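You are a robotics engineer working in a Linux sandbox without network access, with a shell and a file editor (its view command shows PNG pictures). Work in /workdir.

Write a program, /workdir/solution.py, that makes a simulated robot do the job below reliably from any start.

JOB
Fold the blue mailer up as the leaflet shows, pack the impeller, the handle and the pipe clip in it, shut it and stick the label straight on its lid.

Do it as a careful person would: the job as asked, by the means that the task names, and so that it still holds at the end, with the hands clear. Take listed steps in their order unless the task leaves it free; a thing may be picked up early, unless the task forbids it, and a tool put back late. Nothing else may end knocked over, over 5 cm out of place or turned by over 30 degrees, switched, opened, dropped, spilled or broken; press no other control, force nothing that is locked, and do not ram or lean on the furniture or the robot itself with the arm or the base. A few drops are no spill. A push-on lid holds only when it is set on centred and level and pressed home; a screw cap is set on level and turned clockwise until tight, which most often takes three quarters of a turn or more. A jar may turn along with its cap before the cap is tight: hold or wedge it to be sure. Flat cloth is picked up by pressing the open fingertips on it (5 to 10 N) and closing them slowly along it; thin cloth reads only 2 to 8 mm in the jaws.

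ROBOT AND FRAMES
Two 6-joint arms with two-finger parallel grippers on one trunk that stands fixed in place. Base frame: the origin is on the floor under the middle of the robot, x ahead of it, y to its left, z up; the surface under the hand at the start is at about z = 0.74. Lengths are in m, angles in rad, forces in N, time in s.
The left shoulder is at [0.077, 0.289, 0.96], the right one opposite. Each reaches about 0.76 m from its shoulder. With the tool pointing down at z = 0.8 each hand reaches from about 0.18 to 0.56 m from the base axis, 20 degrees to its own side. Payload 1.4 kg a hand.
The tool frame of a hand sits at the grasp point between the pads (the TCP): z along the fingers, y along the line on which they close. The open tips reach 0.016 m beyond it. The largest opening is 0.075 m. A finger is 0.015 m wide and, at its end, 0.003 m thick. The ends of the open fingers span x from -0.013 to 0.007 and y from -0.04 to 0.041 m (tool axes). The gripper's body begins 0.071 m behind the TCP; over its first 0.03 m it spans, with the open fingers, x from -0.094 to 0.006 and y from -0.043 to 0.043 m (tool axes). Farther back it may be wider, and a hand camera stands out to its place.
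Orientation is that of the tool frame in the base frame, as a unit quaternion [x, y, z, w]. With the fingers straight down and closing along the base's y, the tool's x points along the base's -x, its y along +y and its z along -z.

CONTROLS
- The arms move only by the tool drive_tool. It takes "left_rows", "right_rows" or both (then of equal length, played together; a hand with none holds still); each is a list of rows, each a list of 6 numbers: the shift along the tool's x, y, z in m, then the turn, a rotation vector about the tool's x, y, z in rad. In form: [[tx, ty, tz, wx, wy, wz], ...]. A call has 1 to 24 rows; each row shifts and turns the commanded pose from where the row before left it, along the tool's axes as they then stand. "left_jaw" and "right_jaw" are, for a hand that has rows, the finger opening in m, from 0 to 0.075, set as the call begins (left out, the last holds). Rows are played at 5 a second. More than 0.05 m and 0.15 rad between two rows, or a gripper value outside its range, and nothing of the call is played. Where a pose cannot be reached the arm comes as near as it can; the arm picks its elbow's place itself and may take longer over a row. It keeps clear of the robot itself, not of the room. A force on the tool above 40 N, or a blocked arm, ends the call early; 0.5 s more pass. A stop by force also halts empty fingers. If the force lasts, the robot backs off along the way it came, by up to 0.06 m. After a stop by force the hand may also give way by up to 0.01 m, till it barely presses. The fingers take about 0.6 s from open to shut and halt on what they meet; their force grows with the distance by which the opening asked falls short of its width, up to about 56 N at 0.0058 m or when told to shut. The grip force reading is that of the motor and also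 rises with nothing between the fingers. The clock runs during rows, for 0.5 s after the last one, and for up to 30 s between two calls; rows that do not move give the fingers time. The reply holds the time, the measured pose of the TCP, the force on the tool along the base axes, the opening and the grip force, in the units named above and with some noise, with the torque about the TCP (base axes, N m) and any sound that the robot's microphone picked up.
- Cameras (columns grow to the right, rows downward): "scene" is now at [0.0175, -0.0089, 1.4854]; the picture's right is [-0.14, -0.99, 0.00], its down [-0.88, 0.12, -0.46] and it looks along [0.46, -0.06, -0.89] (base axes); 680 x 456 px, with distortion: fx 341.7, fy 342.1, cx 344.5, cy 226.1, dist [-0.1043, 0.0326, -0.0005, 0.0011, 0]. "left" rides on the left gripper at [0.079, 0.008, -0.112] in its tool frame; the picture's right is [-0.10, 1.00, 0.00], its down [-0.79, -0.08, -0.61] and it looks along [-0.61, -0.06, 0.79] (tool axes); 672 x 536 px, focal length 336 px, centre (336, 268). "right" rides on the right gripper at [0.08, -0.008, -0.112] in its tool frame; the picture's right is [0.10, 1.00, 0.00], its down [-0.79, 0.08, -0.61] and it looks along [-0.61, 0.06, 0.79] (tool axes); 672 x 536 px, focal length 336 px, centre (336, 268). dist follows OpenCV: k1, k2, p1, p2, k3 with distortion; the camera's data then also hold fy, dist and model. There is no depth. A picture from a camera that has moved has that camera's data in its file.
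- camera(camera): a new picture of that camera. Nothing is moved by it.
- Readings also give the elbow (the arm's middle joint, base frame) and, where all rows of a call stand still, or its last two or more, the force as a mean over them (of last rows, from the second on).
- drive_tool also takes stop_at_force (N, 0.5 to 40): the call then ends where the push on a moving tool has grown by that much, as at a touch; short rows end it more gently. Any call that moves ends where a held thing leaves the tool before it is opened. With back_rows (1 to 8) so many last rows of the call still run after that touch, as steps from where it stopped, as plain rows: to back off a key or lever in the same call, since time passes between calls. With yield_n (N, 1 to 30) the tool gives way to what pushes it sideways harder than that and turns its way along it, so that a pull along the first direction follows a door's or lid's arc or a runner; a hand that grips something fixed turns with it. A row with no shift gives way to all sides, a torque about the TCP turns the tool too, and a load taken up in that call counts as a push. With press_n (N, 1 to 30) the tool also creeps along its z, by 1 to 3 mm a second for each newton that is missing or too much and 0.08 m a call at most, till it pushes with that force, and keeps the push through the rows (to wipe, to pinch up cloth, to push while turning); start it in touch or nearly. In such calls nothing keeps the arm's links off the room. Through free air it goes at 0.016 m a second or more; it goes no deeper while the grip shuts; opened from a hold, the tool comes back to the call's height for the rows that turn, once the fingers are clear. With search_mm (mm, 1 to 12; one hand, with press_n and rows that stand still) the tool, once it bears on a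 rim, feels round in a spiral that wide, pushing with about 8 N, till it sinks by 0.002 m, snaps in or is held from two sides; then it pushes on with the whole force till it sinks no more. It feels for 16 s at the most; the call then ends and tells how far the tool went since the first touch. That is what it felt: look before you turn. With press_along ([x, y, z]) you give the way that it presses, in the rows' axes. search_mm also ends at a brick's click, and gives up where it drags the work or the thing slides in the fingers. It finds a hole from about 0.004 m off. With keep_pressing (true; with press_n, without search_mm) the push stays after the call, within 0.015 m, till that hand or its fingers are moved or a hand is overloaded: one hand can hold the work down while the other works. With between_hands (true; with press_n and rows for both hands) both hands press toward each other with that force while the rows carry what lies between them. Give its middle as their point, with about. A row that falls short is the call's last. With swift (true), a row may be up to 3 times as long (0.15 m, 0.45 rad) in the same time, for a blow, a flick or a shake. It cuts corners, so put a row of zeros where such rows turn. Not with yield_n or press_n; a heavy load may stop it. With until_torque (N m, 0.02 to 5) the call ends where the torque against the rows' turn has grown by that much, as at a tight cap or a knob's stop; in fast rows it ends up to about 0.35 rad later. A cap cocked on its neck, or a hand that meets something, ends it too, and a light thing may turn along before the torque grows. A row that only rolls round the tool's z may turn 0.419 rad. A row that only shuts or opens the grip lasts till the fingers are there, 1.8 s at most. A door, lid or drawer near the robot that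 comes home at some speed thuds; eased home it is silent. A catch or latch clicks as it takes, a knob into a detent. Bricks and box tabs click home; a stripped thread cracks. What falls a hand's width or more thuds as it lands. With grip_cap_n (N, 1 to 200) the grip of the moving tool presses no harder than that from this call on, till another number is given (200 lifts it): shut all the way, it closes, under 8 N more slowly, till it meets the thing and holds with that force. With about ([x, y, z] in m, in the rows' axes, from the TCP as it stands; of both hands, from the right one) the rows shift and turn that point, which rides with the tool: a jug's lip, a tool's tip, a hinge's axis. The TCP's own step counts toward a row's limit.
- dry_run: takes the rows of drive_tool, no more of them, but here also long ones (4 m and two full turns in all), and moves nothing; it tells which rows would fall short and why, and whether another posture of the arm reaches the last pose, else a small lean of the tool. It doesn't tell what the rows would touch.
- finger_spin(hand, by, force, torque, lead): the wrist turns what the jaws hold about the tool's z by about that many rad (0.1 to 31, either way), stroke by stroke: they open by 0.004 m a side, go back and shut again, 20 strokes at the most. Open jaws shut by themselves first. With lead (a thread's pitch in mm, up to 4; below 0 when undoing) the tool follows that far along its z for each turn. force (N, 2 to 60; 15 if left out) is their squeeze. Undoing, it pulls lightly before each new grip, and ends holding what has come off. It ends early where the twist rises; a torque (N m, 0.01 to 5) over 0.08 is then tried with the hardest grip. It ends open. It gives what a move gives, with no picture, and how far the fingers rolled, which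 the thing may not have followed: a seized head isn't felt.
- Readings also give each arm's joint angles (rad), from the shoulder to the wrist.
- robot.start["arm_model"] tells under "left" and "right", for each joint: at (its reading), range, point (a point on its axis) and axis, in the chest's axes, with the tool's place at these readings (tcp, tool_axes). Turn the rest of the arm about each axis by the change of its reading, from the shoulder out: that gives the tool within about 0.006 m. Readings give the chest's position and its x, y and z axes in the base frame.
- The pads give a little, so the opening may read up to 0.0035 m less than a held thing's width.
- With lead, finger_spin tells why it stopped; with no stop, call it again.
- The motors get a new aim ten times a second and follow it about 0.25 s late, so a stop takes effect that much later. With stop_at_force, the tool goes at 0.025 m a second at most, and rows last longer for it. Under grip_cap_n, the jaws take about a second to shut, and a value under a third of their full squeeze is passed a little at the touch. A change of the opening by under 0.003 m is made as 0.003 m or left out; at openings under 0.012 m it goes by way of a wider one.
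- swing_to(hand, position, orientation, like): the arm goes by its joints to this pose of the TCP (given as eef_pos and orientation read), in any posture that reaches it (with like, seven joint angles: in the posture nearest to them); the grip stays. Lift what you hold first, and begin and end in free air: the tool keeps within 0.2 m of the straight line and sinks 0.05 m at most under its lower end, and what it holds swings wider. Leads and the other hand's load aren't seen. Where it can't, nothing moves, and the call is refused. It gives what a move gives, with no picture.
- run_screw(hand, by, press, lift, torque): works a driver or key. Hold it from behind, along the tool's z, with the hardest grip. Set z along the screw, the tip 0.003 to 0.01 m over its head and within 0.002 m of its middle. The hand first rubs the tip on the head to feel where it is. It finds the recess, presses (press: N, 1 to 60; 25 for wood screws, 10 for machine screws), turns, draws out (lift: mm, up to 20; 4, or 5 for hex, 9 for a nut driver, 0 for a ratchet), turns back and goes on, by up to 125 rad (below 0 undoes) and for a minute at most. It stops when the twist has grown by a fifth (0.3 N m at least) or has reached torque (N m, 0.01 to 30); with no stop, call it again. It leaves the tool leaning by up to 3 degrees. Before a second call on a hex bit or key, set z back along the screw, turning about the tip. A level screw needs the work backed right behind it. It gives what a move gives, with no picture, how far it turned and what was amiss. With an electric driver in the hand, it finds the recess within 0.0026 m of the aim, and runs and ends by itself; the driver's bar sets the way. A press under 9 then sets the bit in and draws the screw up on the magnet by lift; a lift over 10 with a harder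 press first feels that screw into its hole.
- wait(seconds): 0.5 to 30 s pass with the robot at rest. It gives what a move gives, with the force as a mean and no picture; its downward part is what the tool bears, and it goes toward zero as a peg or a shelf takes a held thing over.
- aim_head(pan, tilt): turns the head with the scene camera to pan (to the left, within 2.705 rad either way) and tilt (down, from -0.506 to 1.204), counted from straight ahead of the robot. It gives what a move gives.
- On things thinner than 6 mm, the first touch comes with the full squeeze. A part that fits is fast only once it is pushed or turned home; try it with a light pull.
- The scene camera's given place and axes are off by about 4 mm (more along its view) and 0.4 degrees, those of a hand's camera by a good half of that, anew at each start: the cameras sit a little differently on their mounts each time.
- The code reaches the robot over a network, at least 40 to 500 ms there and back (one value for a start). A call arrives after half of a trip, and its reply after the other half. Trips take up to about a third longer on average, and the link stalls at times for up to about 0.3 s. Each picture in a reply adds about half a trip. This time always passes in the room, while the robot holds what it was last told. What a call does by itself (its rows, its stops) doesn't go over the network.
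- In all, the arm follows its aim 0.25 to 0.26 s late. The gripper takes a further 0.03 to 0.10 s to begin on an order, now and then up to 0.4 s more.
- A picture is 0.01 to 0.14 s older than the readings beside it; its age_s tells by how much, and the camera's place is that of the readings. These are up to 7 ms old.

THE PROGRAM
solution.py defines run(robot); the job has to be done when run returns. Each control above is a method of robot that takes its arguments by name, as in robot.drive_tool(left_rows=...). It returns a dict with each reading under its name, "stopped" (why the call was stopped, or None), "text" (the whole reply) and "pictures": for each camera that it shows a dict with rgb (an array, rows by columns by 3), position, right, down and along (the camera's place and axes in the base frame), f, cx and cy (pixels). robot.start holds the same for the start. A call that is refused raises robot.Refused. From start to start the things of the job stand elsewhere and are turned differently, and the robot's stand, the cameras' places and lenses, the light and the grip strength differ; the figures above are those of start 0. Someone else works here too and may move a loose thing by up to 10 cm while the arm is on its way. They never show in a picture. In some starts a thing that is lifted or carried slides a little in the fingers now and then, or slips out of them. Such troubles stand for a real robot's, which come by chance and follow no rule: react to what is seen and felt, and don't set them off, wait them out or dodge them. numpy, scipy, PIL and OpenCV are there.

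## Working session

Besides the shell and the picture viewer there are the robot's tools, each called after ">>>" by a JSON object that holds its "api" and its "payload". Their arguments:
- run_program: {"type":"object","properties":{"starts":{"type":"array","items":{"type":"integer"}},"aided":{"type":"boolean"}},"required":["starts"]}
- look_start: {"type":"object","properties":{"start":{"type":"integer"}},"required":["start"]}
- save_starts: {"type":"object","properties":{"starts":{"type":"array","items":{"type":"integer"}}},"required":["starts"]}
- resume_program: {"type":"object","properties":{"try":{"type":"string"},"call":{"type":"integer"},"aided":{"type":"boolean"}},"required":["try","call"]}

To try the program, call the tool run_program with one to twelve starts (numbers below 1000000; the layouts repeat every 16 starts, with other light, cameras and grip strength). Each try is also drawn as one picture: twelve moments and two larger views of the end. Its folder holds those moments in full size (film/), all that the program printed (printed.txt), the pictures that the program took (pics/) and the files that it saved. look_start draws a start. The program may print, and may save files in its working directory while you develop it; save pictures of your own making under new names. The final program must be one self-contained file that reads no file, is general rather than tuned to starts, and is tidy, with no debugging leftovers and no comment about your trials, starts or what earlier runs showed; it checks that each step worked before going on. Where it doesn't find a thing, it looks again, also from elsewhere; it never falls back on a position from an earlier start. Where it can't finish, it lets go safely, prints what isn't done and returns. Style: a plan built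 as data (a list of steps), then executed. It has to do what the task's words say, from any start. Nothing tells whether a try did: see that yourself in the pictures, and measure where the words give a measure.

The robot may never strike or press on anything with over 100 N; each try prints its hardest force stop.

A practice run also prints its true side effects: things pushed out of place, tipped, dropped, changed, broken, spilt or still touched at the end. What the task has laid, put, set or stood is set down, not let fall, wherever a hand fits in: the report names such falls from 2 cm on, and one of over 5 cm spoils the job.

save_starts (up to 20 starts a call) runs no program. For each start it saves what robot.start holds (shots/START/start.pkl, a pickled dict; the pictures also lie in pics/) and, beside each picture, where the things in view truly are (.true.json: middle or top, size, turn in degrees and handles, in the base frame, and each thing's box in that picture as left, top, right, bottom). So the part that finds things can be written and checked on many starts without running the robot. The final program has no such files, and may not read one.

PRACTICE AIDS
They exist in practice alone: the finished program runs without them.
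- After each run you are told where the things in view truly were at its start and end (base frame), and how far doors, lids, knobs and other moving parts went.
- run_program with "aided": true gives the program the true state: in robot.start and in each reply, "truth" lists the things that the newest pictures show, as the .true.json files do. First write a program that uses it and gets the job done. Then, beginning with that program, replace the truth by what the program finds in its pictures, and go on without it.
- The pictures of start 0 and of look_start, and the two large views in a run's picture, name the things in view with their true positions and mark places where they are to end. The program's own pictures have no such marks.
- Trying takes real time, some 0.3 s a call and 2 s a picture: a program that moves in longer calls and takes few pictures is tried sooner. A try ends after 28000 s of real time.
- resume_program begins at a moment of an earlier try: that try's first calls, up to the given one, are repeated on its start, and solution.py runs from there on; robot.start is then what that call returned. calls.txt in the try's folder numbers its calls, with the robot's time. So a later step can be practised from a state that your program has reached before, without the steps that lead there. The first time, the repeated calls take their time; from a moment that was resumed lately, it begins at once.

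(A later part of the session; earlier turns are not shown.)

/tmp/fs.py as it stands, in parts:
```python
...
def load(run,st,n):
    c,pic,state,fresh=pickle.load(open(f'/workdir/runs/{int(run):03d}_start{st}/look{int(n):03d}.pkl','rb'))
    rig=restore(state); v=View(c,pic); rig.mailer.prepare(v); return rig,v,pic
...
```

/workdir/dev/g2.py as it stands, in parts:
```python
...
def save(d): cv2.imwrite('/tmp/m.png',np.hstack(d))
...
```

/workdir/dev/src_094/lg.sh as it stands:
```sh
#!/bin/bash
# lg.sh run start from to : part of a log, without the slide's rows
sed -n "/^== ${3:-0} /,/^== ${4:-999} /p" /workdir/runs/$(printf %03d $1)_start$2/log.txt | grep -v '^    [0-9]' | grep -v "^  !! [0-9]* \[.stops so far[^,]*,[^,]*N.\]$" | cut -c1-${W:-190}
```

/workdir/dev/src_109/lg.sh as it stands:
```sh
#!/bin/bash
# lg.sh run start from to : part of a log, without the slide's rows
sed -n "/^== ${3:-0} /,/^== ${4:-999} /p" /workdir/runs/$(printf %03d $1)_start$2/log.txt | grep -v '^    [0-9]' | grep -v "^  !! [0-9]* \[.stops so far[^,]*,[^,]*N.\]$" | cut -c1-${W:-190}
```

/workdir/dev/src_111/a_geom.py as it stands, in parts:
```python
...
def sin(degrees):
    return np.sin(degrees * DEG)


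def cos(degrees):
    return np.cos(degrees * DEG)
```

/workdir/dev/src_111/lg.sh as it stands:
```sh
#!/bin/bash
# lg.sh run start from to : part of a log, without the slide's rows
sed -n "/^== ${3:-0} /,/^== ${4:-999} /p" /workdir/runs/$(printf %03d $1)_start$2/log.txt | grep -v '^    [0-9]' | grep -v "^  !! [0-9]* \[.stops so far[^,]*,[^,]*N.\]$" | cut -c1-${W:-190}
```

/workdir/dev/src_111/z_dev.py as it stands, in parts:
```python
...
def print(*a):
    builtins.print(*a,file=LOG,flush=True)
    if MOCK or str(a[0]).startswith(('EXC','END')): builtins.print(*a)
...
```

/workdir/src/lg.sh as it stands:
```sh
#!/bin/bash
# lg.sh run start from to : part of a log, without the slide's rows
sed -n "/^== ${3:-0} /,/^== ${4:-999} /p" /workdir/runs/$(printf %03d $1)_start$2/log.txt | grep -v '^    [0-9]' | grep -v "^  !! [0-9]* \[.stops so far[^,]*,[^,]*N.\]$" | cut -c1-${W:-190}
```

View /tmp/m.png

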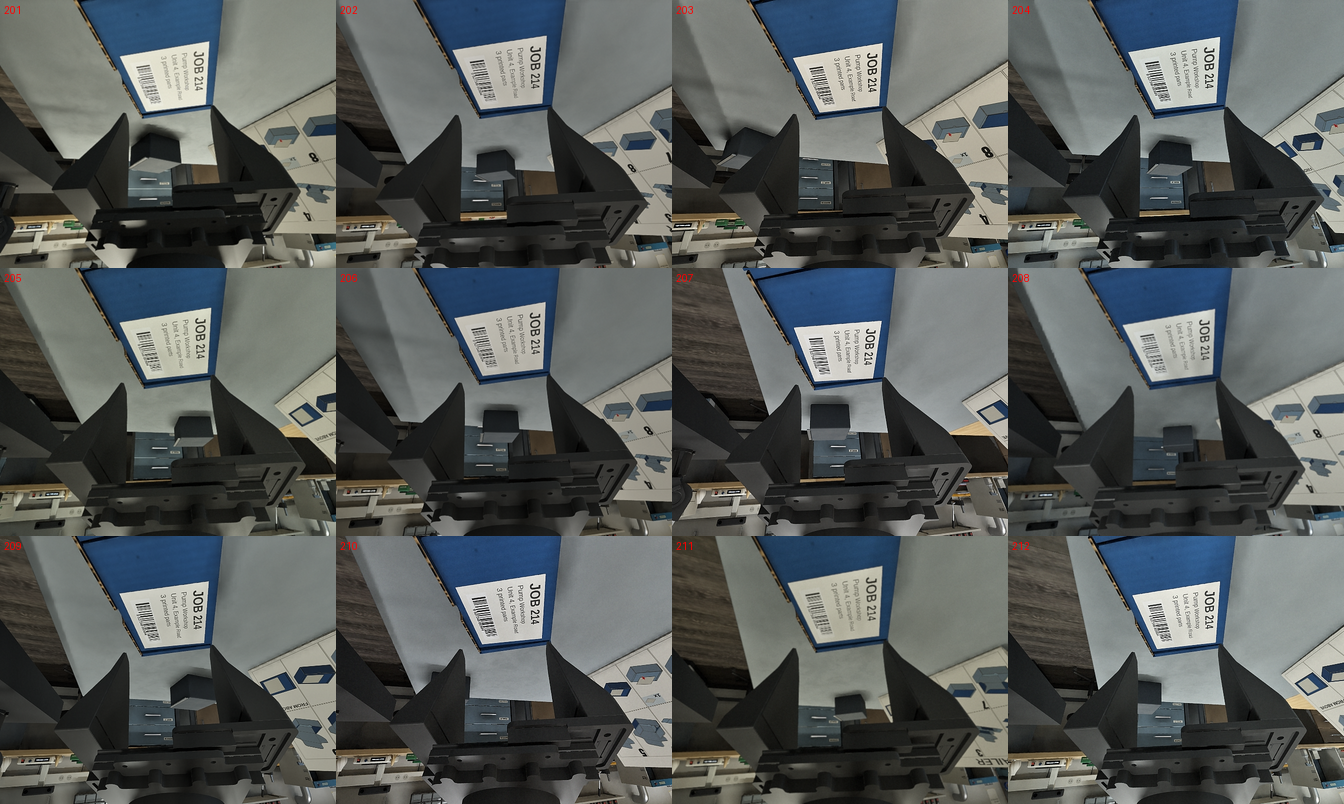

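View /tmp/m2.png

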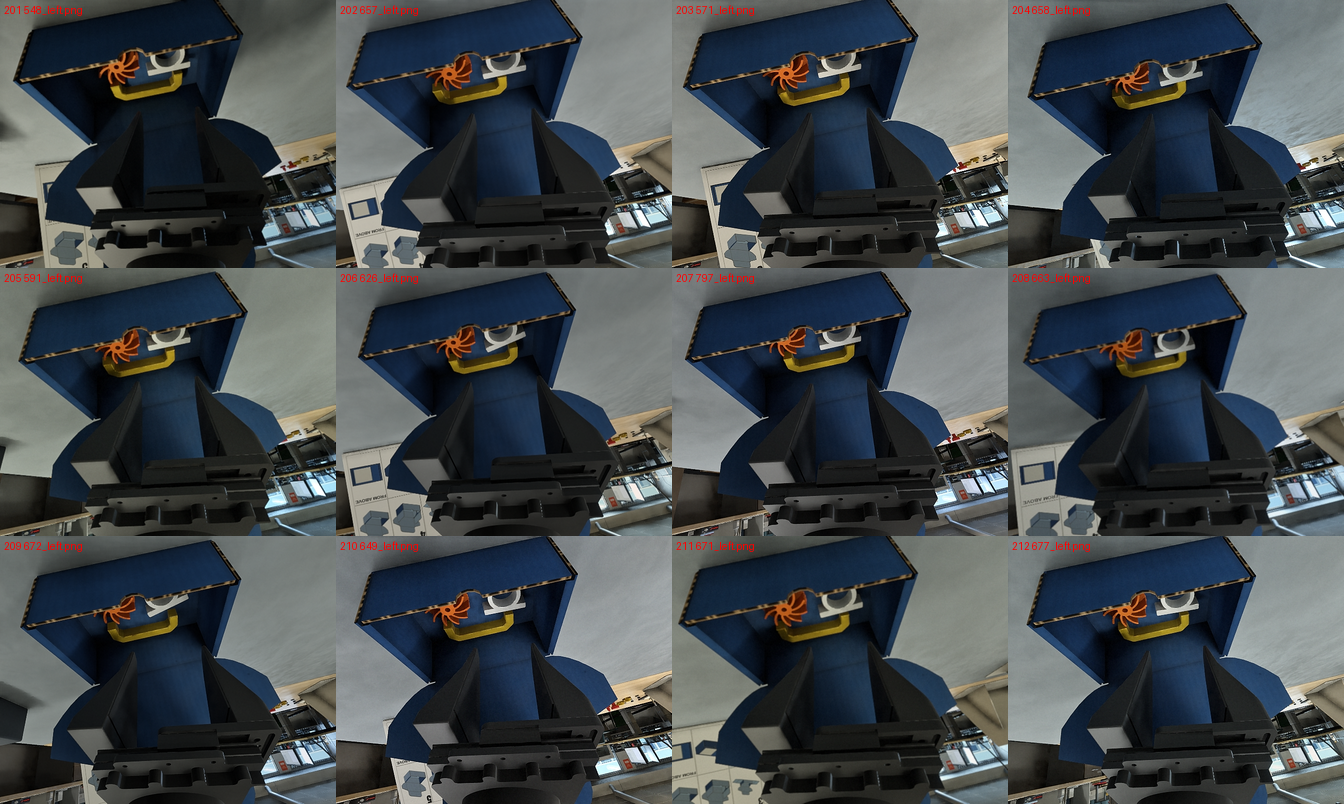

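```bash
cd /workdir; cat > /tmp/straight.py <<'E'
import sys,glob,re,json,cv2,numpy as np
from PIL import Image
run=int(sys.argv[1]); tiles=[]
for d in sorted(glob.glob(f'/workdir/runs/{run:03d}_start*')):
    f=sorted(glob.glob(d+'/pics/*_left.png'),key=lambda f:int(re.findall(r'\d+',f)[-1]))[-1]
    j=json.load(open(f[:-4]+'.json')); rgb=np.array(Image.open(f).convert('RGB'))
    P=np.array(j['position']); R=np.c_[j['right'],j['down'],j['along']]
    def chart(c,yaw,n=440,s=0.0005):
        u,v=np.meshgrid((n/2-np.arange(n))*s,(n/2-np.arange(n))*s,indexing='ij')
        p=np.dstack([c[0]+u*np.cos(yaw)-v*np.sin(yaw),c[1]+u*np.sin(yaw)+v*np.cos(yaw),u*0+0.8095])
        l=(p-P)@R; px=(l[...,:2]/l[...,2:]*j['f']+[j['cx'],j['cy']]).astype(np.float32)
        return cv2.remap(rgb,px,None,cv2.INTER_LINEAR)
    c=np.array([0.385,0.03]); im=chart(c,0,900).astype(float); blue=((im[...,2]-im[...,0])/(im[...,2]+im[...,0]+20)>0.25).astype(np.uint8)
    k=max(cv2.findContours(blue,cv2.RETR_EXTERNAL,cv2.CHAIN_APPROX_NONE)[0],key=cv2.contourArea); (x,y),wh,a=cv2.minAreaRect(k)
    c=c+np.array([450-y,450-x])*0.0005; yaw=np.radians((-a)%90)
    im=chart(c,yaw); f=im.astype(float); tint=(f[...,2]-f[...,0])/(f[...,2]+f[...,0]+20)
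    w=(tint<0.12).astype(np.uint8); w=cv2.morphologyEx(w,cv2.MORPH_OPEN,np.ones((7,7),np.uint8)); n,lab=cv2.connectedComponents(w); m=(lab==lab[220,250]).astype(np.uint8)
    ys,xs=np.nonzero(m); cols=np.arange(xs.min()+25,xs.max()-25); top=np.array([np.nonzero(m[:,q])[0][0] for q in cols]); a1=np.polyfit(cols,top,1)
    cols2=np.arange(90,350); b=tint>0.25; top2=np.array([np.nonzero(b[:,q])[0][0] if b[:,q].any() else np.nan for q in cols2]); ok=np.isfinite(top2); a2=np.polyfit(cols2[ok],top2[ok],1)
    print(d[-3:],'label against back edge %.1f deg, gap to back edge %.0f mm'%(np.degrees(np.arctan(a1[0])-np.arctan(a2[0])),(np.polyval(a1,250)-np.polyval(a2,250))/2))
    tiles.append(cv2.resize(im,(330,330)))
while len(tiles)%4: tiles.append(tiles[0]*0)
Image.fromarray(np.vstack([np.hstack(tiles[i:i+4]) for i in range(0,len(tiles),4)])).save('/tmp/m.png')
E
python3 /tmp/straight.py 112; ls dev | head -80 | tr '\n' ' '; ls /workdir
```

```text
201 label against back edge 0.5 deg, gap to back edge 9 mm
202 label against back edge 0.8 deg, gap to back edge 14 mm
203 label against back edge 0.5 deg, gap to back edge 10 mm
204 label against back edge 0.2 deg, gap to back edge 13 mm
205 label against back edge 0.2 deg, gap to back edge 11 mm
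206 label against back edge 6.5 deg, gap to back edge 8 mm
207 label against back edge 4.4 deg, gap to back edge 12 mm
208 label against back edge -0.4 deg, gap to back edge 12 mm
209 label against back edge 1.8 deg, gap to back edge 9 mm
210 label against back edge 1.4 deg, gap to back edge 12 mm
211 label against back edge -0.1 deg, gap to back edge 13 mm
212 label against back edge 0.5 deg, gap to back edge 10 mm
NOTES.md an4.py base0.py blank.py build.sh camu.py clean_112.py dp.py e1.py e10.py e11.py e12.py e2.py e3.py e4.py e5.py e6.py e7.py e8.py e9.py f_fold_tuckedge.py f_fold_wing.py fit0.py flex.py flex2.py g2.py geo.py items.py kin0.py lab1.py lab2.py lab3.py lay.py lib1.py main.py mont.py p1.py p2.py pk.py pk2.py pk3.py src_091 src_093 src_094 src_109 src_111 t.py t1.py t2.py top.py tr.py vis1.py vis2.py vis3.py vis4.py __pycache__
dev
pics
runs
shots
solution.py
src
start0
```

View /tmp/m.png

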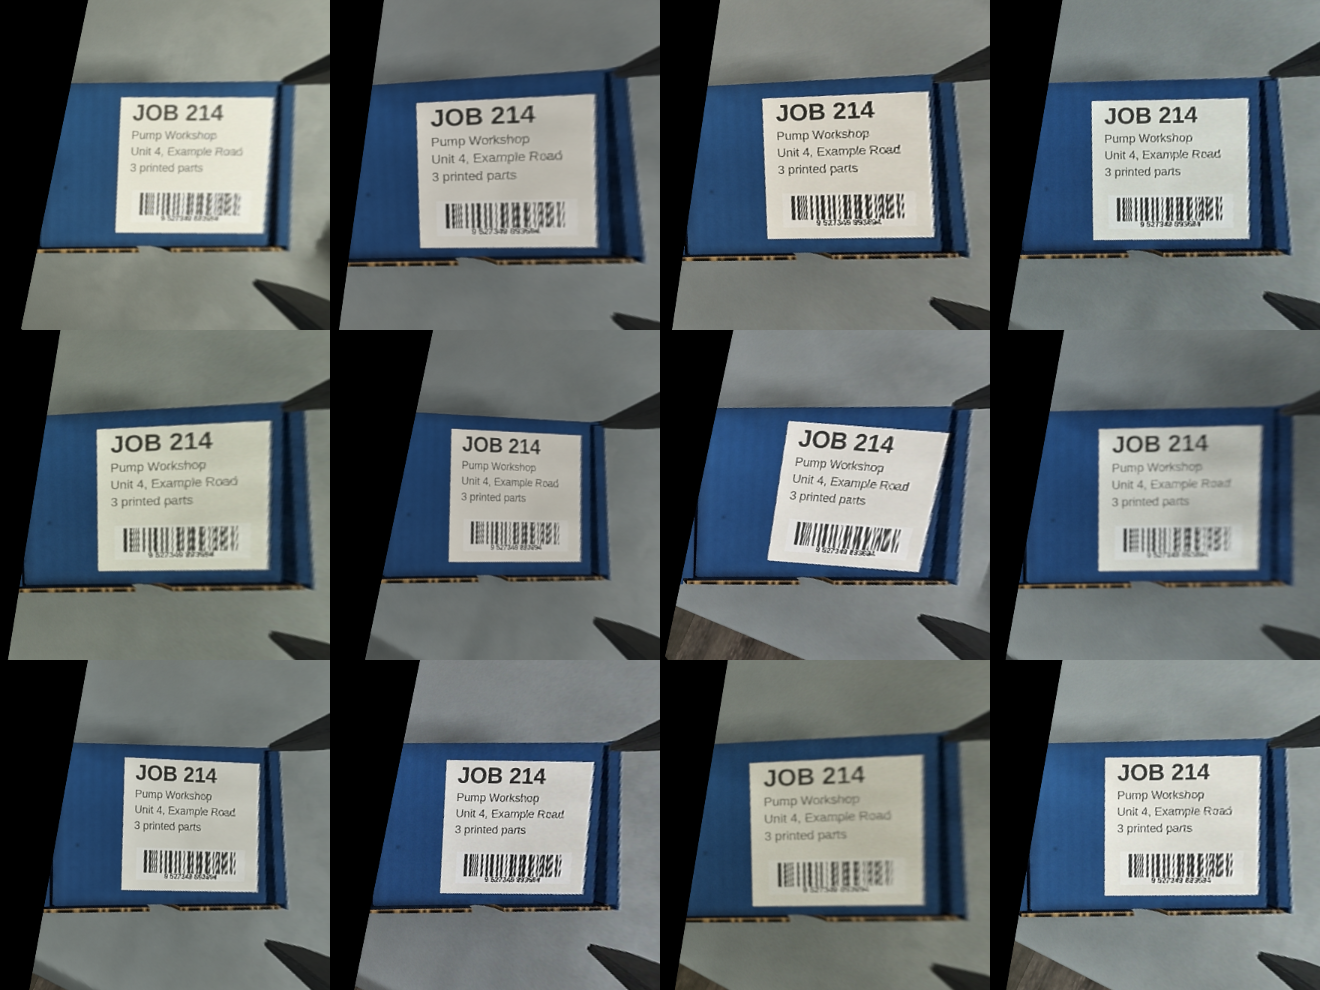

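```bash
cd /workdir; python3 - <<'E'
import glob,re
from PIL import Image,ImageDraw
d='runs/112_start207'
fs=sorted(glob.glob(d+'/pics/*.png'),key=lambda f:int(re.findall(r'\d+',f)[-1]))[-16:]
print([f.split('/')[-1] for f in fs])
im=Image.new('RGB',(448*3,357*4))
for i,f in enumerate(fs[-12:]):
    a=Image.open(f).resize((448,357)); ImageDraw.Draw(a).text((4,4),f.split('/')[-1],fill='red'); im.paste(a,(448*(i%3),357*(i//3)))
im.save('/tmp/m.png')
E
tail -75 runs/112_start207/calls.txt | head -45 | tr '\n' ';'; grep -h "^  miss" runs/111_start*/log.txt runs/110_start*/log.txt | cut -c1-125
```

```text
['915_right.png', '926_right.png', '934_scene.png', '935_scene.png', '937_right.png', '940_right.png', '950_right.png', '953_left.png', '954_right.png', '957_left.png', '958_right.png', '960_left.png', '977_scene.png', '979_left.png', '982_left.png', '1018_left.png']
894 1940.7 s drive_tool;895 1942.8 s drive_tool;896 1945.5 s drive_tool;897 1948.5 s drive_tool;898 1948.8 s camera;899 1952.7 s drive_tool;900 1957.5 s drive_tool;901 1957.8 s camera;902 1958.4 s camera;903 1961.2 s drive_tool;904 1962.4 s drive_tool;905 1962.7 s camera;906 1963.3 s camera;907 1965.6 s drive_tool;908 1965.9 s camera;909 1968.7 s drive_tool;910 1970.2 s drive_tool;911 1971.7 s drive_tool;912 1972.9 s drive_tool;913 1974.0 s drive_tool;914 1975.8 s drive_tool;915 1977.3 s drive_tool;916 1979.1 s drive_tool;917 1982.7 s drive_tool;918 1984.1 s drive_tool;919 1986.3 s drive_tool;920 1987.9 s drive_tool;921 1989.5 s drive_tool;922 1994.7 s drive_tool;923 1996.4 s drive_tool;924 2001.9 s drive_tool;925 2002.2 s camera;926 2008.5 s drive_tool;927 2008.8 s camera;928 2012.3 s drive_tool;929 2013.5 s drive_tool;930 2013.8 s camera;931 2016.1 s drive_tool;932 2017.3 s drive_tool;933 2019.9 s drive_tool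;934 2022.5 s drive_tool;935 2024.1 s drive_tool;936 2025.3 s drive_tool;937 2027.9 s drive_tool;938 2030.5 s drive_tool;  miss 0.95 [ 7.9 -0.9  2.1] -0.6 [-0.2 27.6 -0.7] L[ 15. -20.  92.] yaw-2 t27 z[0.81, 0.853] f[0.555, -0.323, 0.777] #752 
  miss 1.00 [2.6 6.4 3.9] 0.4 [ 0.2 30.9  0.5] L[ 10. -14.  95.] yaw-2 t31 z[0.811, 0.858] f[0.555, -0.323, 0.777] #756 
  miss 1.00 [1.7 1.7 3.7] 0.1 [-0.1 28.3  0.1] L[  8. -19.  93.] yaw-2 t28 z[0.811, 0.855] f[0.555, -0.323, 0.777] #760 
  miss 1.00 [-0.2 -1.2  3.8] -0.2 [ 0.2 27.  -0.2] L[  6. -22.  93.] yaw-2 t26 z[0.811, 0.854] f[0.555, -0.323, 0.777] #764 
  miss 1.00 [ 0.1 -1.4  4.2] -1.3 [-0.4 -1.6 -1.3] L[  2. -21.  69.] yaw-1 t2 z[0.807, 0.811] f[0.555, -0.323, 0.777] #784 
  miss 1.00 [ 0.2 -0.6  4.6] -1.1 [-0.5 -1.  -1.1] L[  3. -21.  70.] yaw-1 t2 z[0.808, 0.811] f[0.555, -0.323, 0.777] #825 
  miss 1.02 [5.  1.7 2.7] 0.6 [ 0.2 27.7  0.7] L[ 11. -20.  93.] yaw-1 t28 z[0.811, 0.855] f[0.31, -0.376, 0.777] #756 
  miss 1.00 [1.6 2.4 2.3] 0.4 [ 0.3 27.2  0.4] L[  8. -18.  93.] yaw-1 t27 z[0.811, 0.855] f[0.31, -0.376, 0.777] #762 
  miss 1.02 [-0.8  0.3  1.5] 0.2 [ 0.1 24.7  0.2] L[  5. -20.  91.] yaw-1 t24 z[0.811, 0.852] f[0.31, -0.376, 0.777] #766 
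  miss 0.99 [-5.5 -0.8  3.3] -1.0 [-0.7 -1.6 -1. ] L[ -4. -20.  69.] yaw0 t2 z[0.807, 0.811] f[0.31, -0.376, 0.777] #786 box(
  miss 1.00 [-5.5 -0.5  3.8] -0.9 [-0.6 -1.4 -0.9] L[ -3. -21.  69.] yaw0 t2 z[0.807, 0.811] f[0.31, -0.376, 0.777] #828 
  miss 0.98 [4.6 1.9 2.2] -0.3 [-0.3 28.3 -0.3] L[ 12. -18.  93.] yaw-2 t28 z[0.811, 0.855] f[0.381, -0.391, 0.777] #737 
  miss 0.98 [ 2.9 -0.9  2.6] -0.4 [ 0.1 30.2 -0.4] L[ 10. -20.  94.] yaw-2 t31 z[0.811, 0.858] f[0.381, -0.391, 0.777] #741 
  miss 0.97 [ 0.4 -1.   1.8] -0.4 [-0.7 25.7 -0.5] L[  7. -20.  92.] yaw-1 t25 z[0.811, 0.853] f[0.381, -0.391, 0.777] #745 
  miss 1.00 [-1.4 -2.7  2.1] -1.2 [-0.7 -1.7 -1.2] L[  1. -21.  69.] yaw-1 t2 z[0.807, 0.811] f[0.381, -0.391, 0.777] #765 
  miss 1.00 [-1.6 -3.2  2.2] -1.3 [-0.6 -1.5 -1.2] L[  1. -21.  69.] yaw-1 t2 z[0.807, 0.811] f[0.381, -0.391, 0.777] #807 
  miss 1.00 [ 7.4 -2.9  4.7] 0.6 [-0.3 28.4  0.6] L[ 14. -31.  94.] yaw-2 t29 z[0.811, 0.857] f[0.494, -0.352, 0.777] #778 
  miss 0.98 [ 0.8 -0.7  4. ] 0.1 [-0.7 27.4 -0.1] L[  8. -27.  93.] yaw-3 t28 z[0.811, 0.855] f[0.494, -0.352, 0.777] #782 
  miss 0.99 [-3.3 -9.8  3.3] -0.8 [-1.1 -2.2 -0.7] L[ -1. -29.  69.] yaw-1 t2 z[0.807, 0.811] f[0.494, -0.352, 0.777] #802 bo
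  miss 1.00 [-3.2 -9.9  3.2] -0.7 [-0.9 -1.6 -0.6] L[ -1. -29.  69.] yaw-1 t2 z[0.808, 0.811] f[0.494, -0.352, 0.777] #844 bo
  miss 1.00 [ 3.9 -0.3  1.8] 0.8 [ 0.7 26.5  1. ] L[ 10. -21.  92.] yaw-1 t26 z[0.811, 0.854] f[0.413, -0.437, 0.777] #727 
  miss 0.98 [-0.5  1.4  1.6] 0.1 [ 0.4 26.5  0.2] L[  5. -18.  92.] yaw-1 t26 z[0.811, 0.853] f[0.413, -0.437, 0.777] #731 
  miss 1.00 [-3.6  0.4  2.6] -0.6 [-0.3 -1.5 -0.6] L[ -1. -18.  69.] yaw0 t2 z[0.807, 0.811] f[0.413, -0.437, 0.777] #751 
  miss 1.00 [-3.6  0.6  3.2] -0.6 [-0.3 -1.4 -0.6] L[ -1. -18.  69.] yaw0 t2 z[0.807, 0.811] f[0.413, -0.437, 0.777] #793 
  miss 1.00 [ 5.6 -2.4  1.6] -1.5 [-0.1 30.3 -1.6] L[ 15. -19.  93.] yaw-3 t30 z[0.81, 0.856] f[0.51, -0.344, 0.777] #744 
  miss 0.98 [2.5 1.9 2.4] 0.0 [-0.3 26.6 -0. ] L[ 11. -17.  92.] yaw-1 t26 z[0.811, 0.854] f[0.51, -0.344, 0.777] #748 
  miss 0.98 [1.1 0.2 2.2] -0.1 [-0.4 25.5 -0.2] L[  9. -18.  92.] yaw-1 t25 z[0.811, 0.853] f[0.51, -0.344, 0.777] #750 
  miss 1.00 [-0.8 -3.1  3.9] -1.3 [-0.6 -1.6 -1.3] L[  1. -22.  69.] yaw-1 t2 z[0.807, 0.811] f[0.51, -0.344, 0.777] #770 box
  miss 1.00 [-0.2 -0.8  5.1] -0.8 [-0.6 -0.4 -0.8] L[  2. -22.  70.] yaw-1 t1 z[0.809, 0.811] f[0.51, -0.344, 0.777] #812 
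  miss 0.97 [11.7 -1.8  0.6] 0.6 [-0.5 25.   0.5] L[ 18. -22.  89.] yaw-1 t24 z[0.809, 0.85] f[0.363, -0.502, 0.777] #832 
  miss 1.00 [1.6 5.1 2.9] 0.3 [ 0.1 27.   0.3] L[  8. -15.  92.] yaw-2 t26 z[0.811, 0.854] f[0.363, -0.502, 0.777] #836 
  miss 0.97 [1.1 1.2 2.5] 0.1 [-0.4 25.6  0. ] L[  7. -18.  91.] yaw-2 t25 z[0.811, 0.852] f[0.363, -0.502, 0.777] #839 
  miss 1.00 [-2.8  0.3  3.6] -0.5 [-0.6 -1.5 -0.5] L[ -2. -20.  69.] yaw-1 t2 z[0.807, 0.811] f[0.363, -0.502, 0.777] #859 bo
  miss 1.00 [-2.9 -0.5  3.3] -0.7 [-0.6 -1.6 -0.6] L[ -2. -20.  69.] yaw-1 t2 z[0.807, 0.811] f[0.363, -0.502, 0.777] #903 bo
  miss 0.94 [8.2 3.6 1.4] 0.1 [-0.1 23.2  0.1] L[ 15. -15.  90.] yaw-1 t23 z[0.81, 0.85] f[0.435, -0.249, 0.777] #753 
  miss 0.94 [-0.9 -0.2  2.5] 0.2 [-0.2 22.8  0.2] L[  5. -19.  90.] yaw-1 t23 z[0.811, 0.85] f[0.435, -0.249, 0.777] #757 
  miss 1.00 [-3.5  0.   3.1] -0.0 [-0.4 -1.7  0. ] L[ -1. -21.  69.] yaw0 t2 z[0.807, 0.811] f[0.435, -0.249, 0.777] #777 box
  miss 1.00 [-3.5  1.1  3.8] 0.1 [-0.4 -1.1  0.1] L[ -1. -20.  70.] yaw0 t2 z[0.808, 0.811] f[0.435, -0.249, 0.777] #819 
  miss 1.00 [ 5.9 -2.8  3.4] -3.9 [-0.3 28.  -4.1] L[ 13. -20.  92.] yaw-5 t28 z[0.809, 0.855] f[0.513, -0.436, 0.777] #805 
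  miss 0.98 [ 0.2 -3.7  4.1] -1.6 [-0.2 28.  -1.7] L[  7. -23.  93.] yaw-2 t28 z[0.811, 0.856] f[0.513, -0.436, 0.777] #809 
  miss 1.00 [-0.4  2.2  4. ] 0.9 [-0.6 28.   0.8] L[  7. -18.  93.] yaw0 t28 z[0.811, 0.856] f[0.513, -0.436, 0.777] #812 
  miss 1.00 [-2.1  1.2  3.9] 0.4 [-0.8 -1.6  0.4] L[  1. -20.  69.] yaw1 t2 z[0.807, 0.811] f[0.513, -0.436, 0.777] #832 box(
  miss 1.00 [-2.1  1.6  4.4] 0.4 [-0.5 -1.   0.4] L[  1. -20.  70.] yaw1 t2 z[0.808, 0.811] f[0.513, -0.436, 0.777] #874 box(
  miss 0.98 [ 4.9 -2.6  1.6] -0.9 [-0.2 25.8 -1. ] L[ 11. -22.  92.] yaw-2 t26 z[0.811, 0.853] f[0.573, -0.4, 0.777] #822 
  miss 1.00 [0.1 2.3 1.7] 0.1 [-0.3 26.   0. ] L[  6. -18.  92.] yaw-1 t26 z[0.811, 0.854] f[0.573, -0.4, 0.777] #826 
  miss 1.00 [-1.3  1.9  1.9] 0.1 [-0.3 26.8  0.1] L[  4. -19.  93.] yaw-1 t27 z[0.811, 0.855] f[0.573, -0.4, 0.777] #830 
  miss 0.97 [-0.2 -0.3  1.7] 0.2 [-0.3 26.6  0.1] L[  6. -21.  93.] yaw-1 t27 z[0.811, 0.854] f[0.573, -0.4, 0.777] #832 
  miss 1.00 [-2.4 -4.8  3.2] -1.0 [-0.8 -1.9 -1. ] L[ -1. -24.  69.] yaw-1 t2 z[0.807, 0.811] f[0.573, -0.4, 0.777] #852 box(
  miss 1.00 [-2.3 -4.5  3.7] -1.0 [-0.8 -1.5 -1. ] L[ -0. -23.  70.] yaw-1 t2 z[0.808, 0.811] f[0.573, -0.4, 0.777] #896 box(
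  miss 0.26 [13.1  0.7 -6.8] -1.7 [ 1.4 27.  -1.4] L[  9. -19. 105.] yaw-4 t11 z[0.834, 0.856] f[0.426, -0.289, 0.777] #871 
  miss 0.98 [-1.3 -6.5  2.9] -4.9 [-0.4 -1.8 -4.9] L[  0. -22.  69.] yaw-5 t2 z[0.807, 0.811] f[0.426, -0.289, 0.777] #890 
  miss 1.00 [-1.4 -6.7  3.2] -4.8 [-0.4 -1.2 -4.8] L[  0. -22.  70.] yaw-5 t2 z[0.808, 0.811] f[0.426, -0.289, 0.777] #931 
  miss 0.66 [-3.4 -3.7  2.6] -6.2 [-0.7 32.7 -6.7] L[  5. -22.  95.] yaw-6 t46 z[0.81, 0.859] f[0.426, -0.29, 0.777] #901 
  miss 0.72 [ 0.7 -2.7  0.2] 0.2 [-0.7 32.7  0. ] L[  9. -21.  97.] yaw0 t45 z[0.811, 0.863] f[0.426, -0.29, 0.777] #905 
  miss 0.74 [ 1.   0.2 -0.3] 0.4 [-0.5 32.   0.3] L[  9. -17.  97.] yaw1 t45 z[0.811, 0.863] f[0.426, -0.29, 0.777] #909 
  miss 1.00 [ 0.1 -0.7  3.3] 0.5 [-0.4 -0.4  0.5] L[  3. -20.  70.] yaw1 t1 z[0.809, 0.812] f[0.426, -0.29, 0.777] #929 
  miss 1.00 [ 0.2 -0.3  3.6] 0.7 [-0.4 -0.2  0.7] L[  3. -20.  70.] yaw1 t1 z[0.809, 0.812] f[0.426, -0.29, 0.777] #970 box(3
  miss 0.97 [4.8 1.5 2.2] -0.3 [-1.9 26.4 -0.8] L[ 11. -17.  93.] yaw2 t27 z[0.811, 0.856] f[0.618, -0.506, 0.777] #749 
  miss 0.96 [-0.9  1.3  1.5] -0.2 [-2.  26.1 -0.7] L[  6. -17.  93.] yaw2 t27 z[0.811, 0.855] f[0.618, -0.506, 0.777] #753 
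  miss 1.00 [-2.9 -0.8  1.4] -1.0 [-0.5 -1.7 -1. ] L[ -1. -20.  69.] yaw-1 t2 z[0.807, 0.811] f[0.618, -0.506, 0.777] #775 
  miss 1.00 [-2.9 -0.7  1.6] -1.0 [-0.4 -1.3 -1. ] L[ -1. -20.  69.] yaw-1 t2 z[0.808, 0.811] f[0.618, -0.506, 0.777] #817 
  miss 1.00 [5.1 1.1 2.7] -1.1 [-0.  28.7 -1.2] L[ 12. -18.  94.] yaw-3 t27 z[0.811, 0.856] f[0.381, -0.391, 0.777] #759 
  miss 0.95 [-1.3  5.1  2.9] 0.8 [-0.2 28.   0.7] L[  6. -15.  93.] yaw-1 t27 z[0.811, 0.856] f[0.381, -0.391, 0.777] #762 
  miss 0.95 [ 0.4 -2.8  2.3] -0.6 [-0.6 26.8 -0.8] L[  7. -22.  92.] yaw-2 t26 z[0.811, 0.854] f[0.381, -0.391, 0.777] #766 
  miss 1.00 [-2.4 -1.3  3.1] -0.4 [-0.6 -1.2 -0.4] L[  0. -21.  69.] yaw0 t2 z[0.807, 0.811] f[0.381, -0.391, 0.777] #786 
  miss 1.00 [-2.5 -1.6  3.2] -0.4 [-0.7 -0.9 -0.4] L[  0. -21.  70.] yaw0 t2 z[0.808, 0.811] f[0.381, -0.391, 0.777] #828 
  miss 0.98 [5.5 0.9 2.6] 0.7 [ 0.  25.   0.8] L[ 11. -19.  91.] yaw-1 t24 z[0.811, 0.852] f[0.413, -0.437, 0.777] #710 
  miss 0.98 [-1.   2.7  3.2] 0.2 [ 0.4 27.1  0.3] L[  6. -17.  92.] yaw-2 t26 z[0.811, 0.854] f[0.413, -0.437, 0.777] #714 
  miss 1.00 [1.3 3.5 3.6] 0.1 [ 0.6 28.2  0.3] L[  7. -16.  93.] yaw-2 t28 z[0.811, 0.856] f[0.413, -0.437, 0.777] #718 
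  miss 0.98 [ 1.  -0.9  3.5] -0.2 [ 0.2 26.3 -0.2] L[  7. -21.  92.] yaw-2 t26 z[0.811, 0.853] f[0.413, -0.437, 0.777] #721 
  miss 1.00 [-2.  -3.9  3.7] -1.2 [-0.6 -1.4 -1.2] L[ -1. -23.  69.] yaw-1 t2 z[0.807, 0.811] f[0.413, -0.437, 0.777] #741 
  miss 1.00 [-2.3 -3.8  4.5] -1.2 [-0.6 -0.4 -1.2] L[ -2. -23.  70.] yaw-1 t1 z[0.809, 0.811] f[0.413, -0.437, 0.777] #785 
```

View /tmp/m.png

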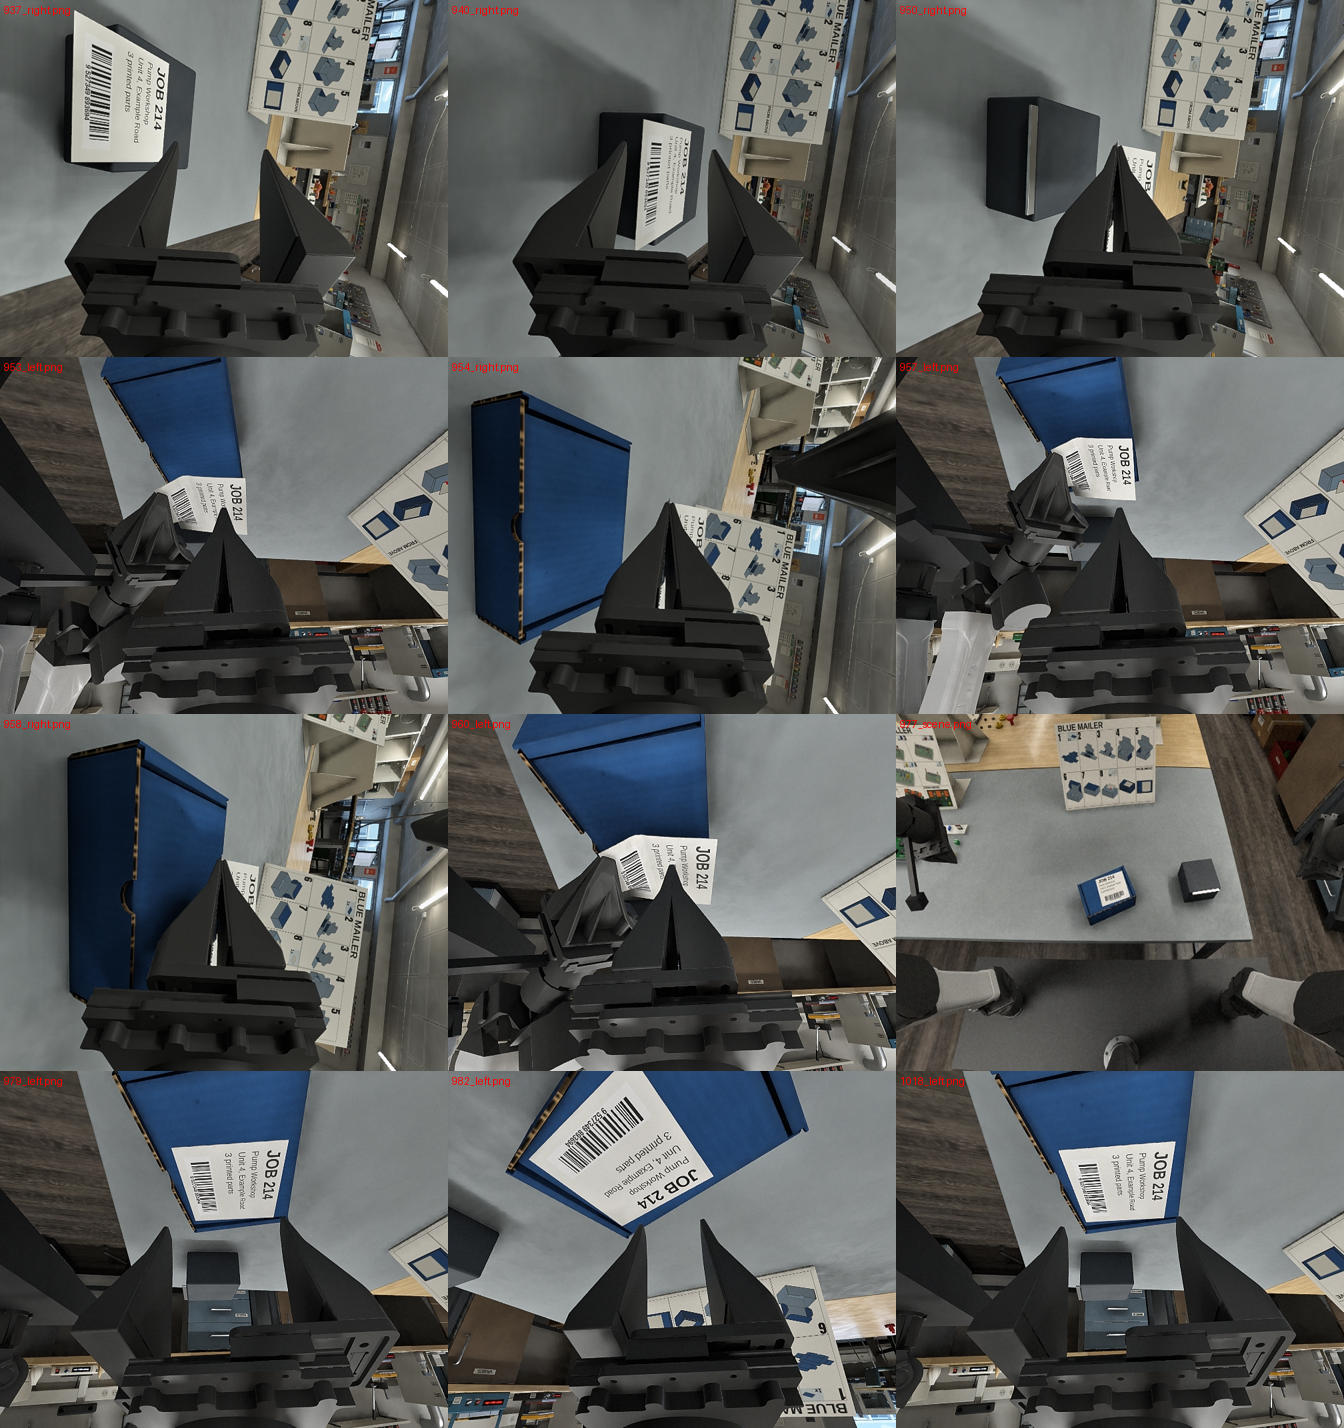

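```bash
cd /workdir/src; for a in "110 143" "111 175" "111 169"; do W=175 ./lg.sh $a 54 56; done; grep -l "f\[0.426, -0.2" /workdir/runs/*/log.txt
```

```text
== 54 take_label @873 t=1766
back #876 
pinch 7.5 corner 1 rise 30 30 z [8.7 5.  0. ] x [-5.   8.7 -0. ] #877 
  label 1.00 [-2.4  7.7  0.6] [ 0.8 -0.8 -0.5] #879 box(380,51,23) e(4,9,2) 
  label 0.95 [-0.4 -1.4 -0.4] [-0.1 -0.1  0. ] #882 
at [14.3 42.2  8.4] meant [14.7 42.   9. ] #885 
shut [14.7 42.5  9.4] L[-125. -323.   82.] yaw-15 t0 z[0.814, 0.83] f[0.426, -0.289, 0.777] #886 r:[-143.2 -269.2   85.3] F[1 0 0] j0.0/58 
peel [ 0.1 -2.4 11.7] L[-125. -325.   91.] yaw-16 t15 z[0.815, 0.847] f[0.426, -0.29, 0.777] #887 r:[-145.3 -275.6  102.2] F[-1  0  3] j0.0/58 
peel [-0.7  1.2  9. ] L[-126. -325.   99.] yaw-16 t17 z[0.816, 0.863] f[0.426, -0.29, 0.777] #888 r:[-146.4 -277.9  117.3] F[ 1  2 -2] j0.0/58 
peel [0.1 0.7 3.2] L[-131. -337.  122.] yaw-18 t10 z[0.843, 0.88] f[0.426, -0.29, 0.777] #889 r:[-148.  -285.6  134.8] F[ 2  1 -3] j0.0/58 
peel [-1.3  0.9 -2. ] L[-136. -344.  157.] yaw-19 t10 z[0.882, 0.912] f[0.426, -0.29, 0.777] #890 r:[-150.7 -288.3  162.7] F[ 1 -1 -2] j0.0/58 
  label 0.43 [13.3 -0.3  7.5] [-0.4  0.   0.6] #891 
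== 55 lay_label @891 t=1795
  watch (np.float64(0.06549125363792206), np.float64(0.09455017664751825)) (np.float64(0.0014937746297062704), np.float32(0.9534815), np.int64(201), 221) #895 box(380,50,22) e
  watch (np.float64(0.018285479103441075), np.float64(0.004182241454011949)) (np.float64(0.0017024144493164677), np.float32(0.97647977), np.int64(110), 132) #899 
  miss 0.66 [-3.4 -3.7  2.6] -6.2 [-0.7 32.7 -6.7] L[  5. -22.  95.] yaw-6 t46 z[0.81, 0.859] f[0.426, -0.29, 0.777] #901 
  miss 0.72 [ 0.7 -2.7  0.2] 0.2 [-0.7 32.7  0. ] L[  9. -21.  97.] yaw0 t45 z[0.811, 0.863] f[0.426, -0.29, 0.777] #905 
  miss 0.74 [ 1.   0.2 -0.3] 0.4 [-0.5 32.   0.3] L[  9. -17.  97.] yaw1 t45 z[0.811, 0.863] f[0.426, -0.29, 0.777] #909 
low #911 
hold #917 l:[27.1  4.6 72.5] F[-1  0 18] j0.0/40 
out L[  3. -20.  74.] yaw1 t10 z[0.809, 0.82] f[0.426, -0.29, 0.777] #919 r:[-59.9  -5.8 112.5] F[ 1  1 -4] j12.0/0 l:[27.1  4.7 72.1] F[-1  0 18] j0.0/40 
== 56 press_label @926 t=1853
== 54 take_label @843 t=1737
back #846 box(381,54,24) e(5,8,2) 
pinch 7.5 corner 1 rise 30 30 z [8.7 5.  0. ] x [-5.   8.7 -0. ] #847 
  label 1.00 [-6.9  8.8 -1.1] [ 0.9 -0.6 -0.6] #849 
  label 0.97 [ 1.  -1.2 -0. ] [-0.2 -0.7 -0. ] #852 
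at [15.7 40.3 11.1] meant [14.7 42.   9. ] #855 
shut [14.1 41.6 12.5] L[-133. -323.   82.] yaw-16 t0 z[0.814, 0.831] f[0.426, -0.289, 0.777] #856 r:[-155.8 -265.6   87.1] F[1 1 0] j0.2/56 
peel [-0.6 -0.4 15.4] L[-133. -323.   91.] yaw-17 t18 z[0.815, 0.846] f[0.426, -0.289, 0.777] #857 r:[-156.9 -269.2  104.5] F[-1  0  4] j0.2/57 
peel [-2.   2.8 11.8] L[-134. -323.   97.] yaw-17 t19 z[0.811, 0.862] f[0.426, -0.289, 0.777] #858 r:[-158.8 -271.5  118.9] F[ 1  3 -3] j0.2/56 
peel [-1.1  1.8  6.3] L[-139. -337.  125.] yaw-19 t12 z[0.848, 0.881] f[0.426, -0.289, 0.777] #859 r:[-161.  -279.5  136.6] F[ 2  1 -3] j0.2/57 
peel [-1.8  2.5  1.3] L[-144. -342.  164.] yaw-20 t11 z[0.893, 0.914] f[0.426, -0.289, 0.777] #860 r:[-163.  -282.   164.6] F[-1  0 -2] j0.2/57 
  label 0.38 [11.8  0.9  6.8] [-0.2  0.   0.2] #861 
== 55 lay_label @861 t=1767
  watch (np.float64(0.04774812202903016), np.float64(0.008454578677460082)) (np.float64(0.004048835352786718), np.float32(0.9579067), np.int64(207), 242) #865 
  watch (np.float64(0.01521160357460948), np.float64(0.014894761433733486)) (np.float64(0.0016338557914371246), np.float32(0.96980214), np.int64(113), 136) #869 
  miss 0.26 [13.1  0.7 -6.8] -1.7 [ 1.4 27.  -1.4] L[  9. -19. 105.] yaw-4 t11 z[0.834, 0.856] f[0.426, -0.289, 0.777] #871 
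low #872 
hold #878 l:[24.2  5.9 70.7] F[-1  3 18] j0.0/40 lid=91 tuck=88
out L[  0. -22.  74.] yaw-4 t9 z[0.809, 0.819] f[0.426, -0.289, 0.777] #880 r:[-61.4   4.4 115.5] F[ 2  2 -4] j12.2/0 l:[23.9  6.1 70.2] F[-1  3 19] j0.0/40 
== 56 press_label @887 t=1818
== 54 take_label @725 t=1507
back #728 box(375,105,27) e(2,0,0) 
pinch 8.8 corner 1 rise 30 30 z [10.  0.  0.] x [  0. -10.  -0.] #729 
  label 1.00 [-3.2 -4.2 -1.5] [ 0.6 -0.3 -0.3] #731 
  label 1.00 [-0.4 -0.2 -0.3] [ 0.1  0.1 -0.6] #734 
at [15.4 41.6  9.8] meant [14.7 42.   9. ] #737 
shut [14.  41.5 11.9] L[-133. -316.   82.] yaw-47 t0 z[0.814, 0.83] f[0.435, -0.249, 0.777] #738 r:[-126.3 -266.5   85.7] F[ 1  2 -1] j0.0/51 
peel [-0.7 -0.8  4.5] L[-134. -319.   88.] yaw-47 t1 z[0.814, 0.842] f[0.435, -0.249, 0.777] #739 r:[-129.3 -269.6   92.7] F[-1  2 -2] j0.0/51 
peel [ 6.5  2.8 13.3] L[-128. -320.  102.] yaw-46 t25 z[0.815, 0.868] f[0.435, -0.249, 0.777] #740 r:[-125.9 -273.9  119.6] F[ 2  2 -3] j0.0/51 
peel [ 1.  -1.6  4.2] L[-145. -324.  108.] yaw-50 t35 z[0.815, 0.881] f[0.435, -0.249, 0.777] #741 r:[-138.2 -280.1  133.7] F[ 0 -1 -3] j0.0/52 
peel [-0.7 -3.9  0.6] L[-156. -326.  138.] yaw-54 t44 z[0.842, 0.913] f[0.435, -0.249, 0.777] #742 r:[-143.5 -283.7  163.1] F[ 0 -1 -3] j0.0/52 
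  label 0.05 [-0.  -6.8  0.9] [ 0.1 -0.1  0.8] #743 
== 55 lay_label @743 t=1538
  watch (np.float64(0.06583841301830942), np.float64(0.03925755457638438)) (np.float64(0.0044283001721496275), np.float32(0.9835458), np.int64(157), 174) #747 
  watch (np.float64(0.08368505257115978), np.float64(0.04046017416494155)) (np.float64(0.0019007469491565299), np.float32(0.96558553), np.int64(61), 81) #751 
  miss 0.94 [8.2 3.6 1.4] 0.1 [-0.1 23.2  0.1] L[ 15. -15.  90.] yaw-1 t23 z[0.81, 0.85] f[0.435, -0.249, 0.777] #753 
  miss 0.94 [-0.9 -0.2  2.5] 0.2 [-0.2 22.8  0.2] L[  5. -19.  90.] yaw-1 t23 z[0.811, 0.85] f[0.435, -0.249, 0.777] #757 
low #759 
hold #765 l:[30.2  3.4 72.9] F[-1  1 19] j0.0/36 
out L[ -1. -20.  72.] yaw0 t7 z[0.809, 0.815] f[0.435, -0.249, 0.777] #767 r:[-76.2  19.5 116.4] F[ 3  2 -2] j12.0/0 l:[30.1  3.3 72.9] F[ 0  1 20] j0.0/36 
== 56 press_label @774 t=1594
/workdir/runs/097_start111/log.txt
/workdir/runs/110_start143/log.txt
/workdir/runs/111_start175/log.txt
```

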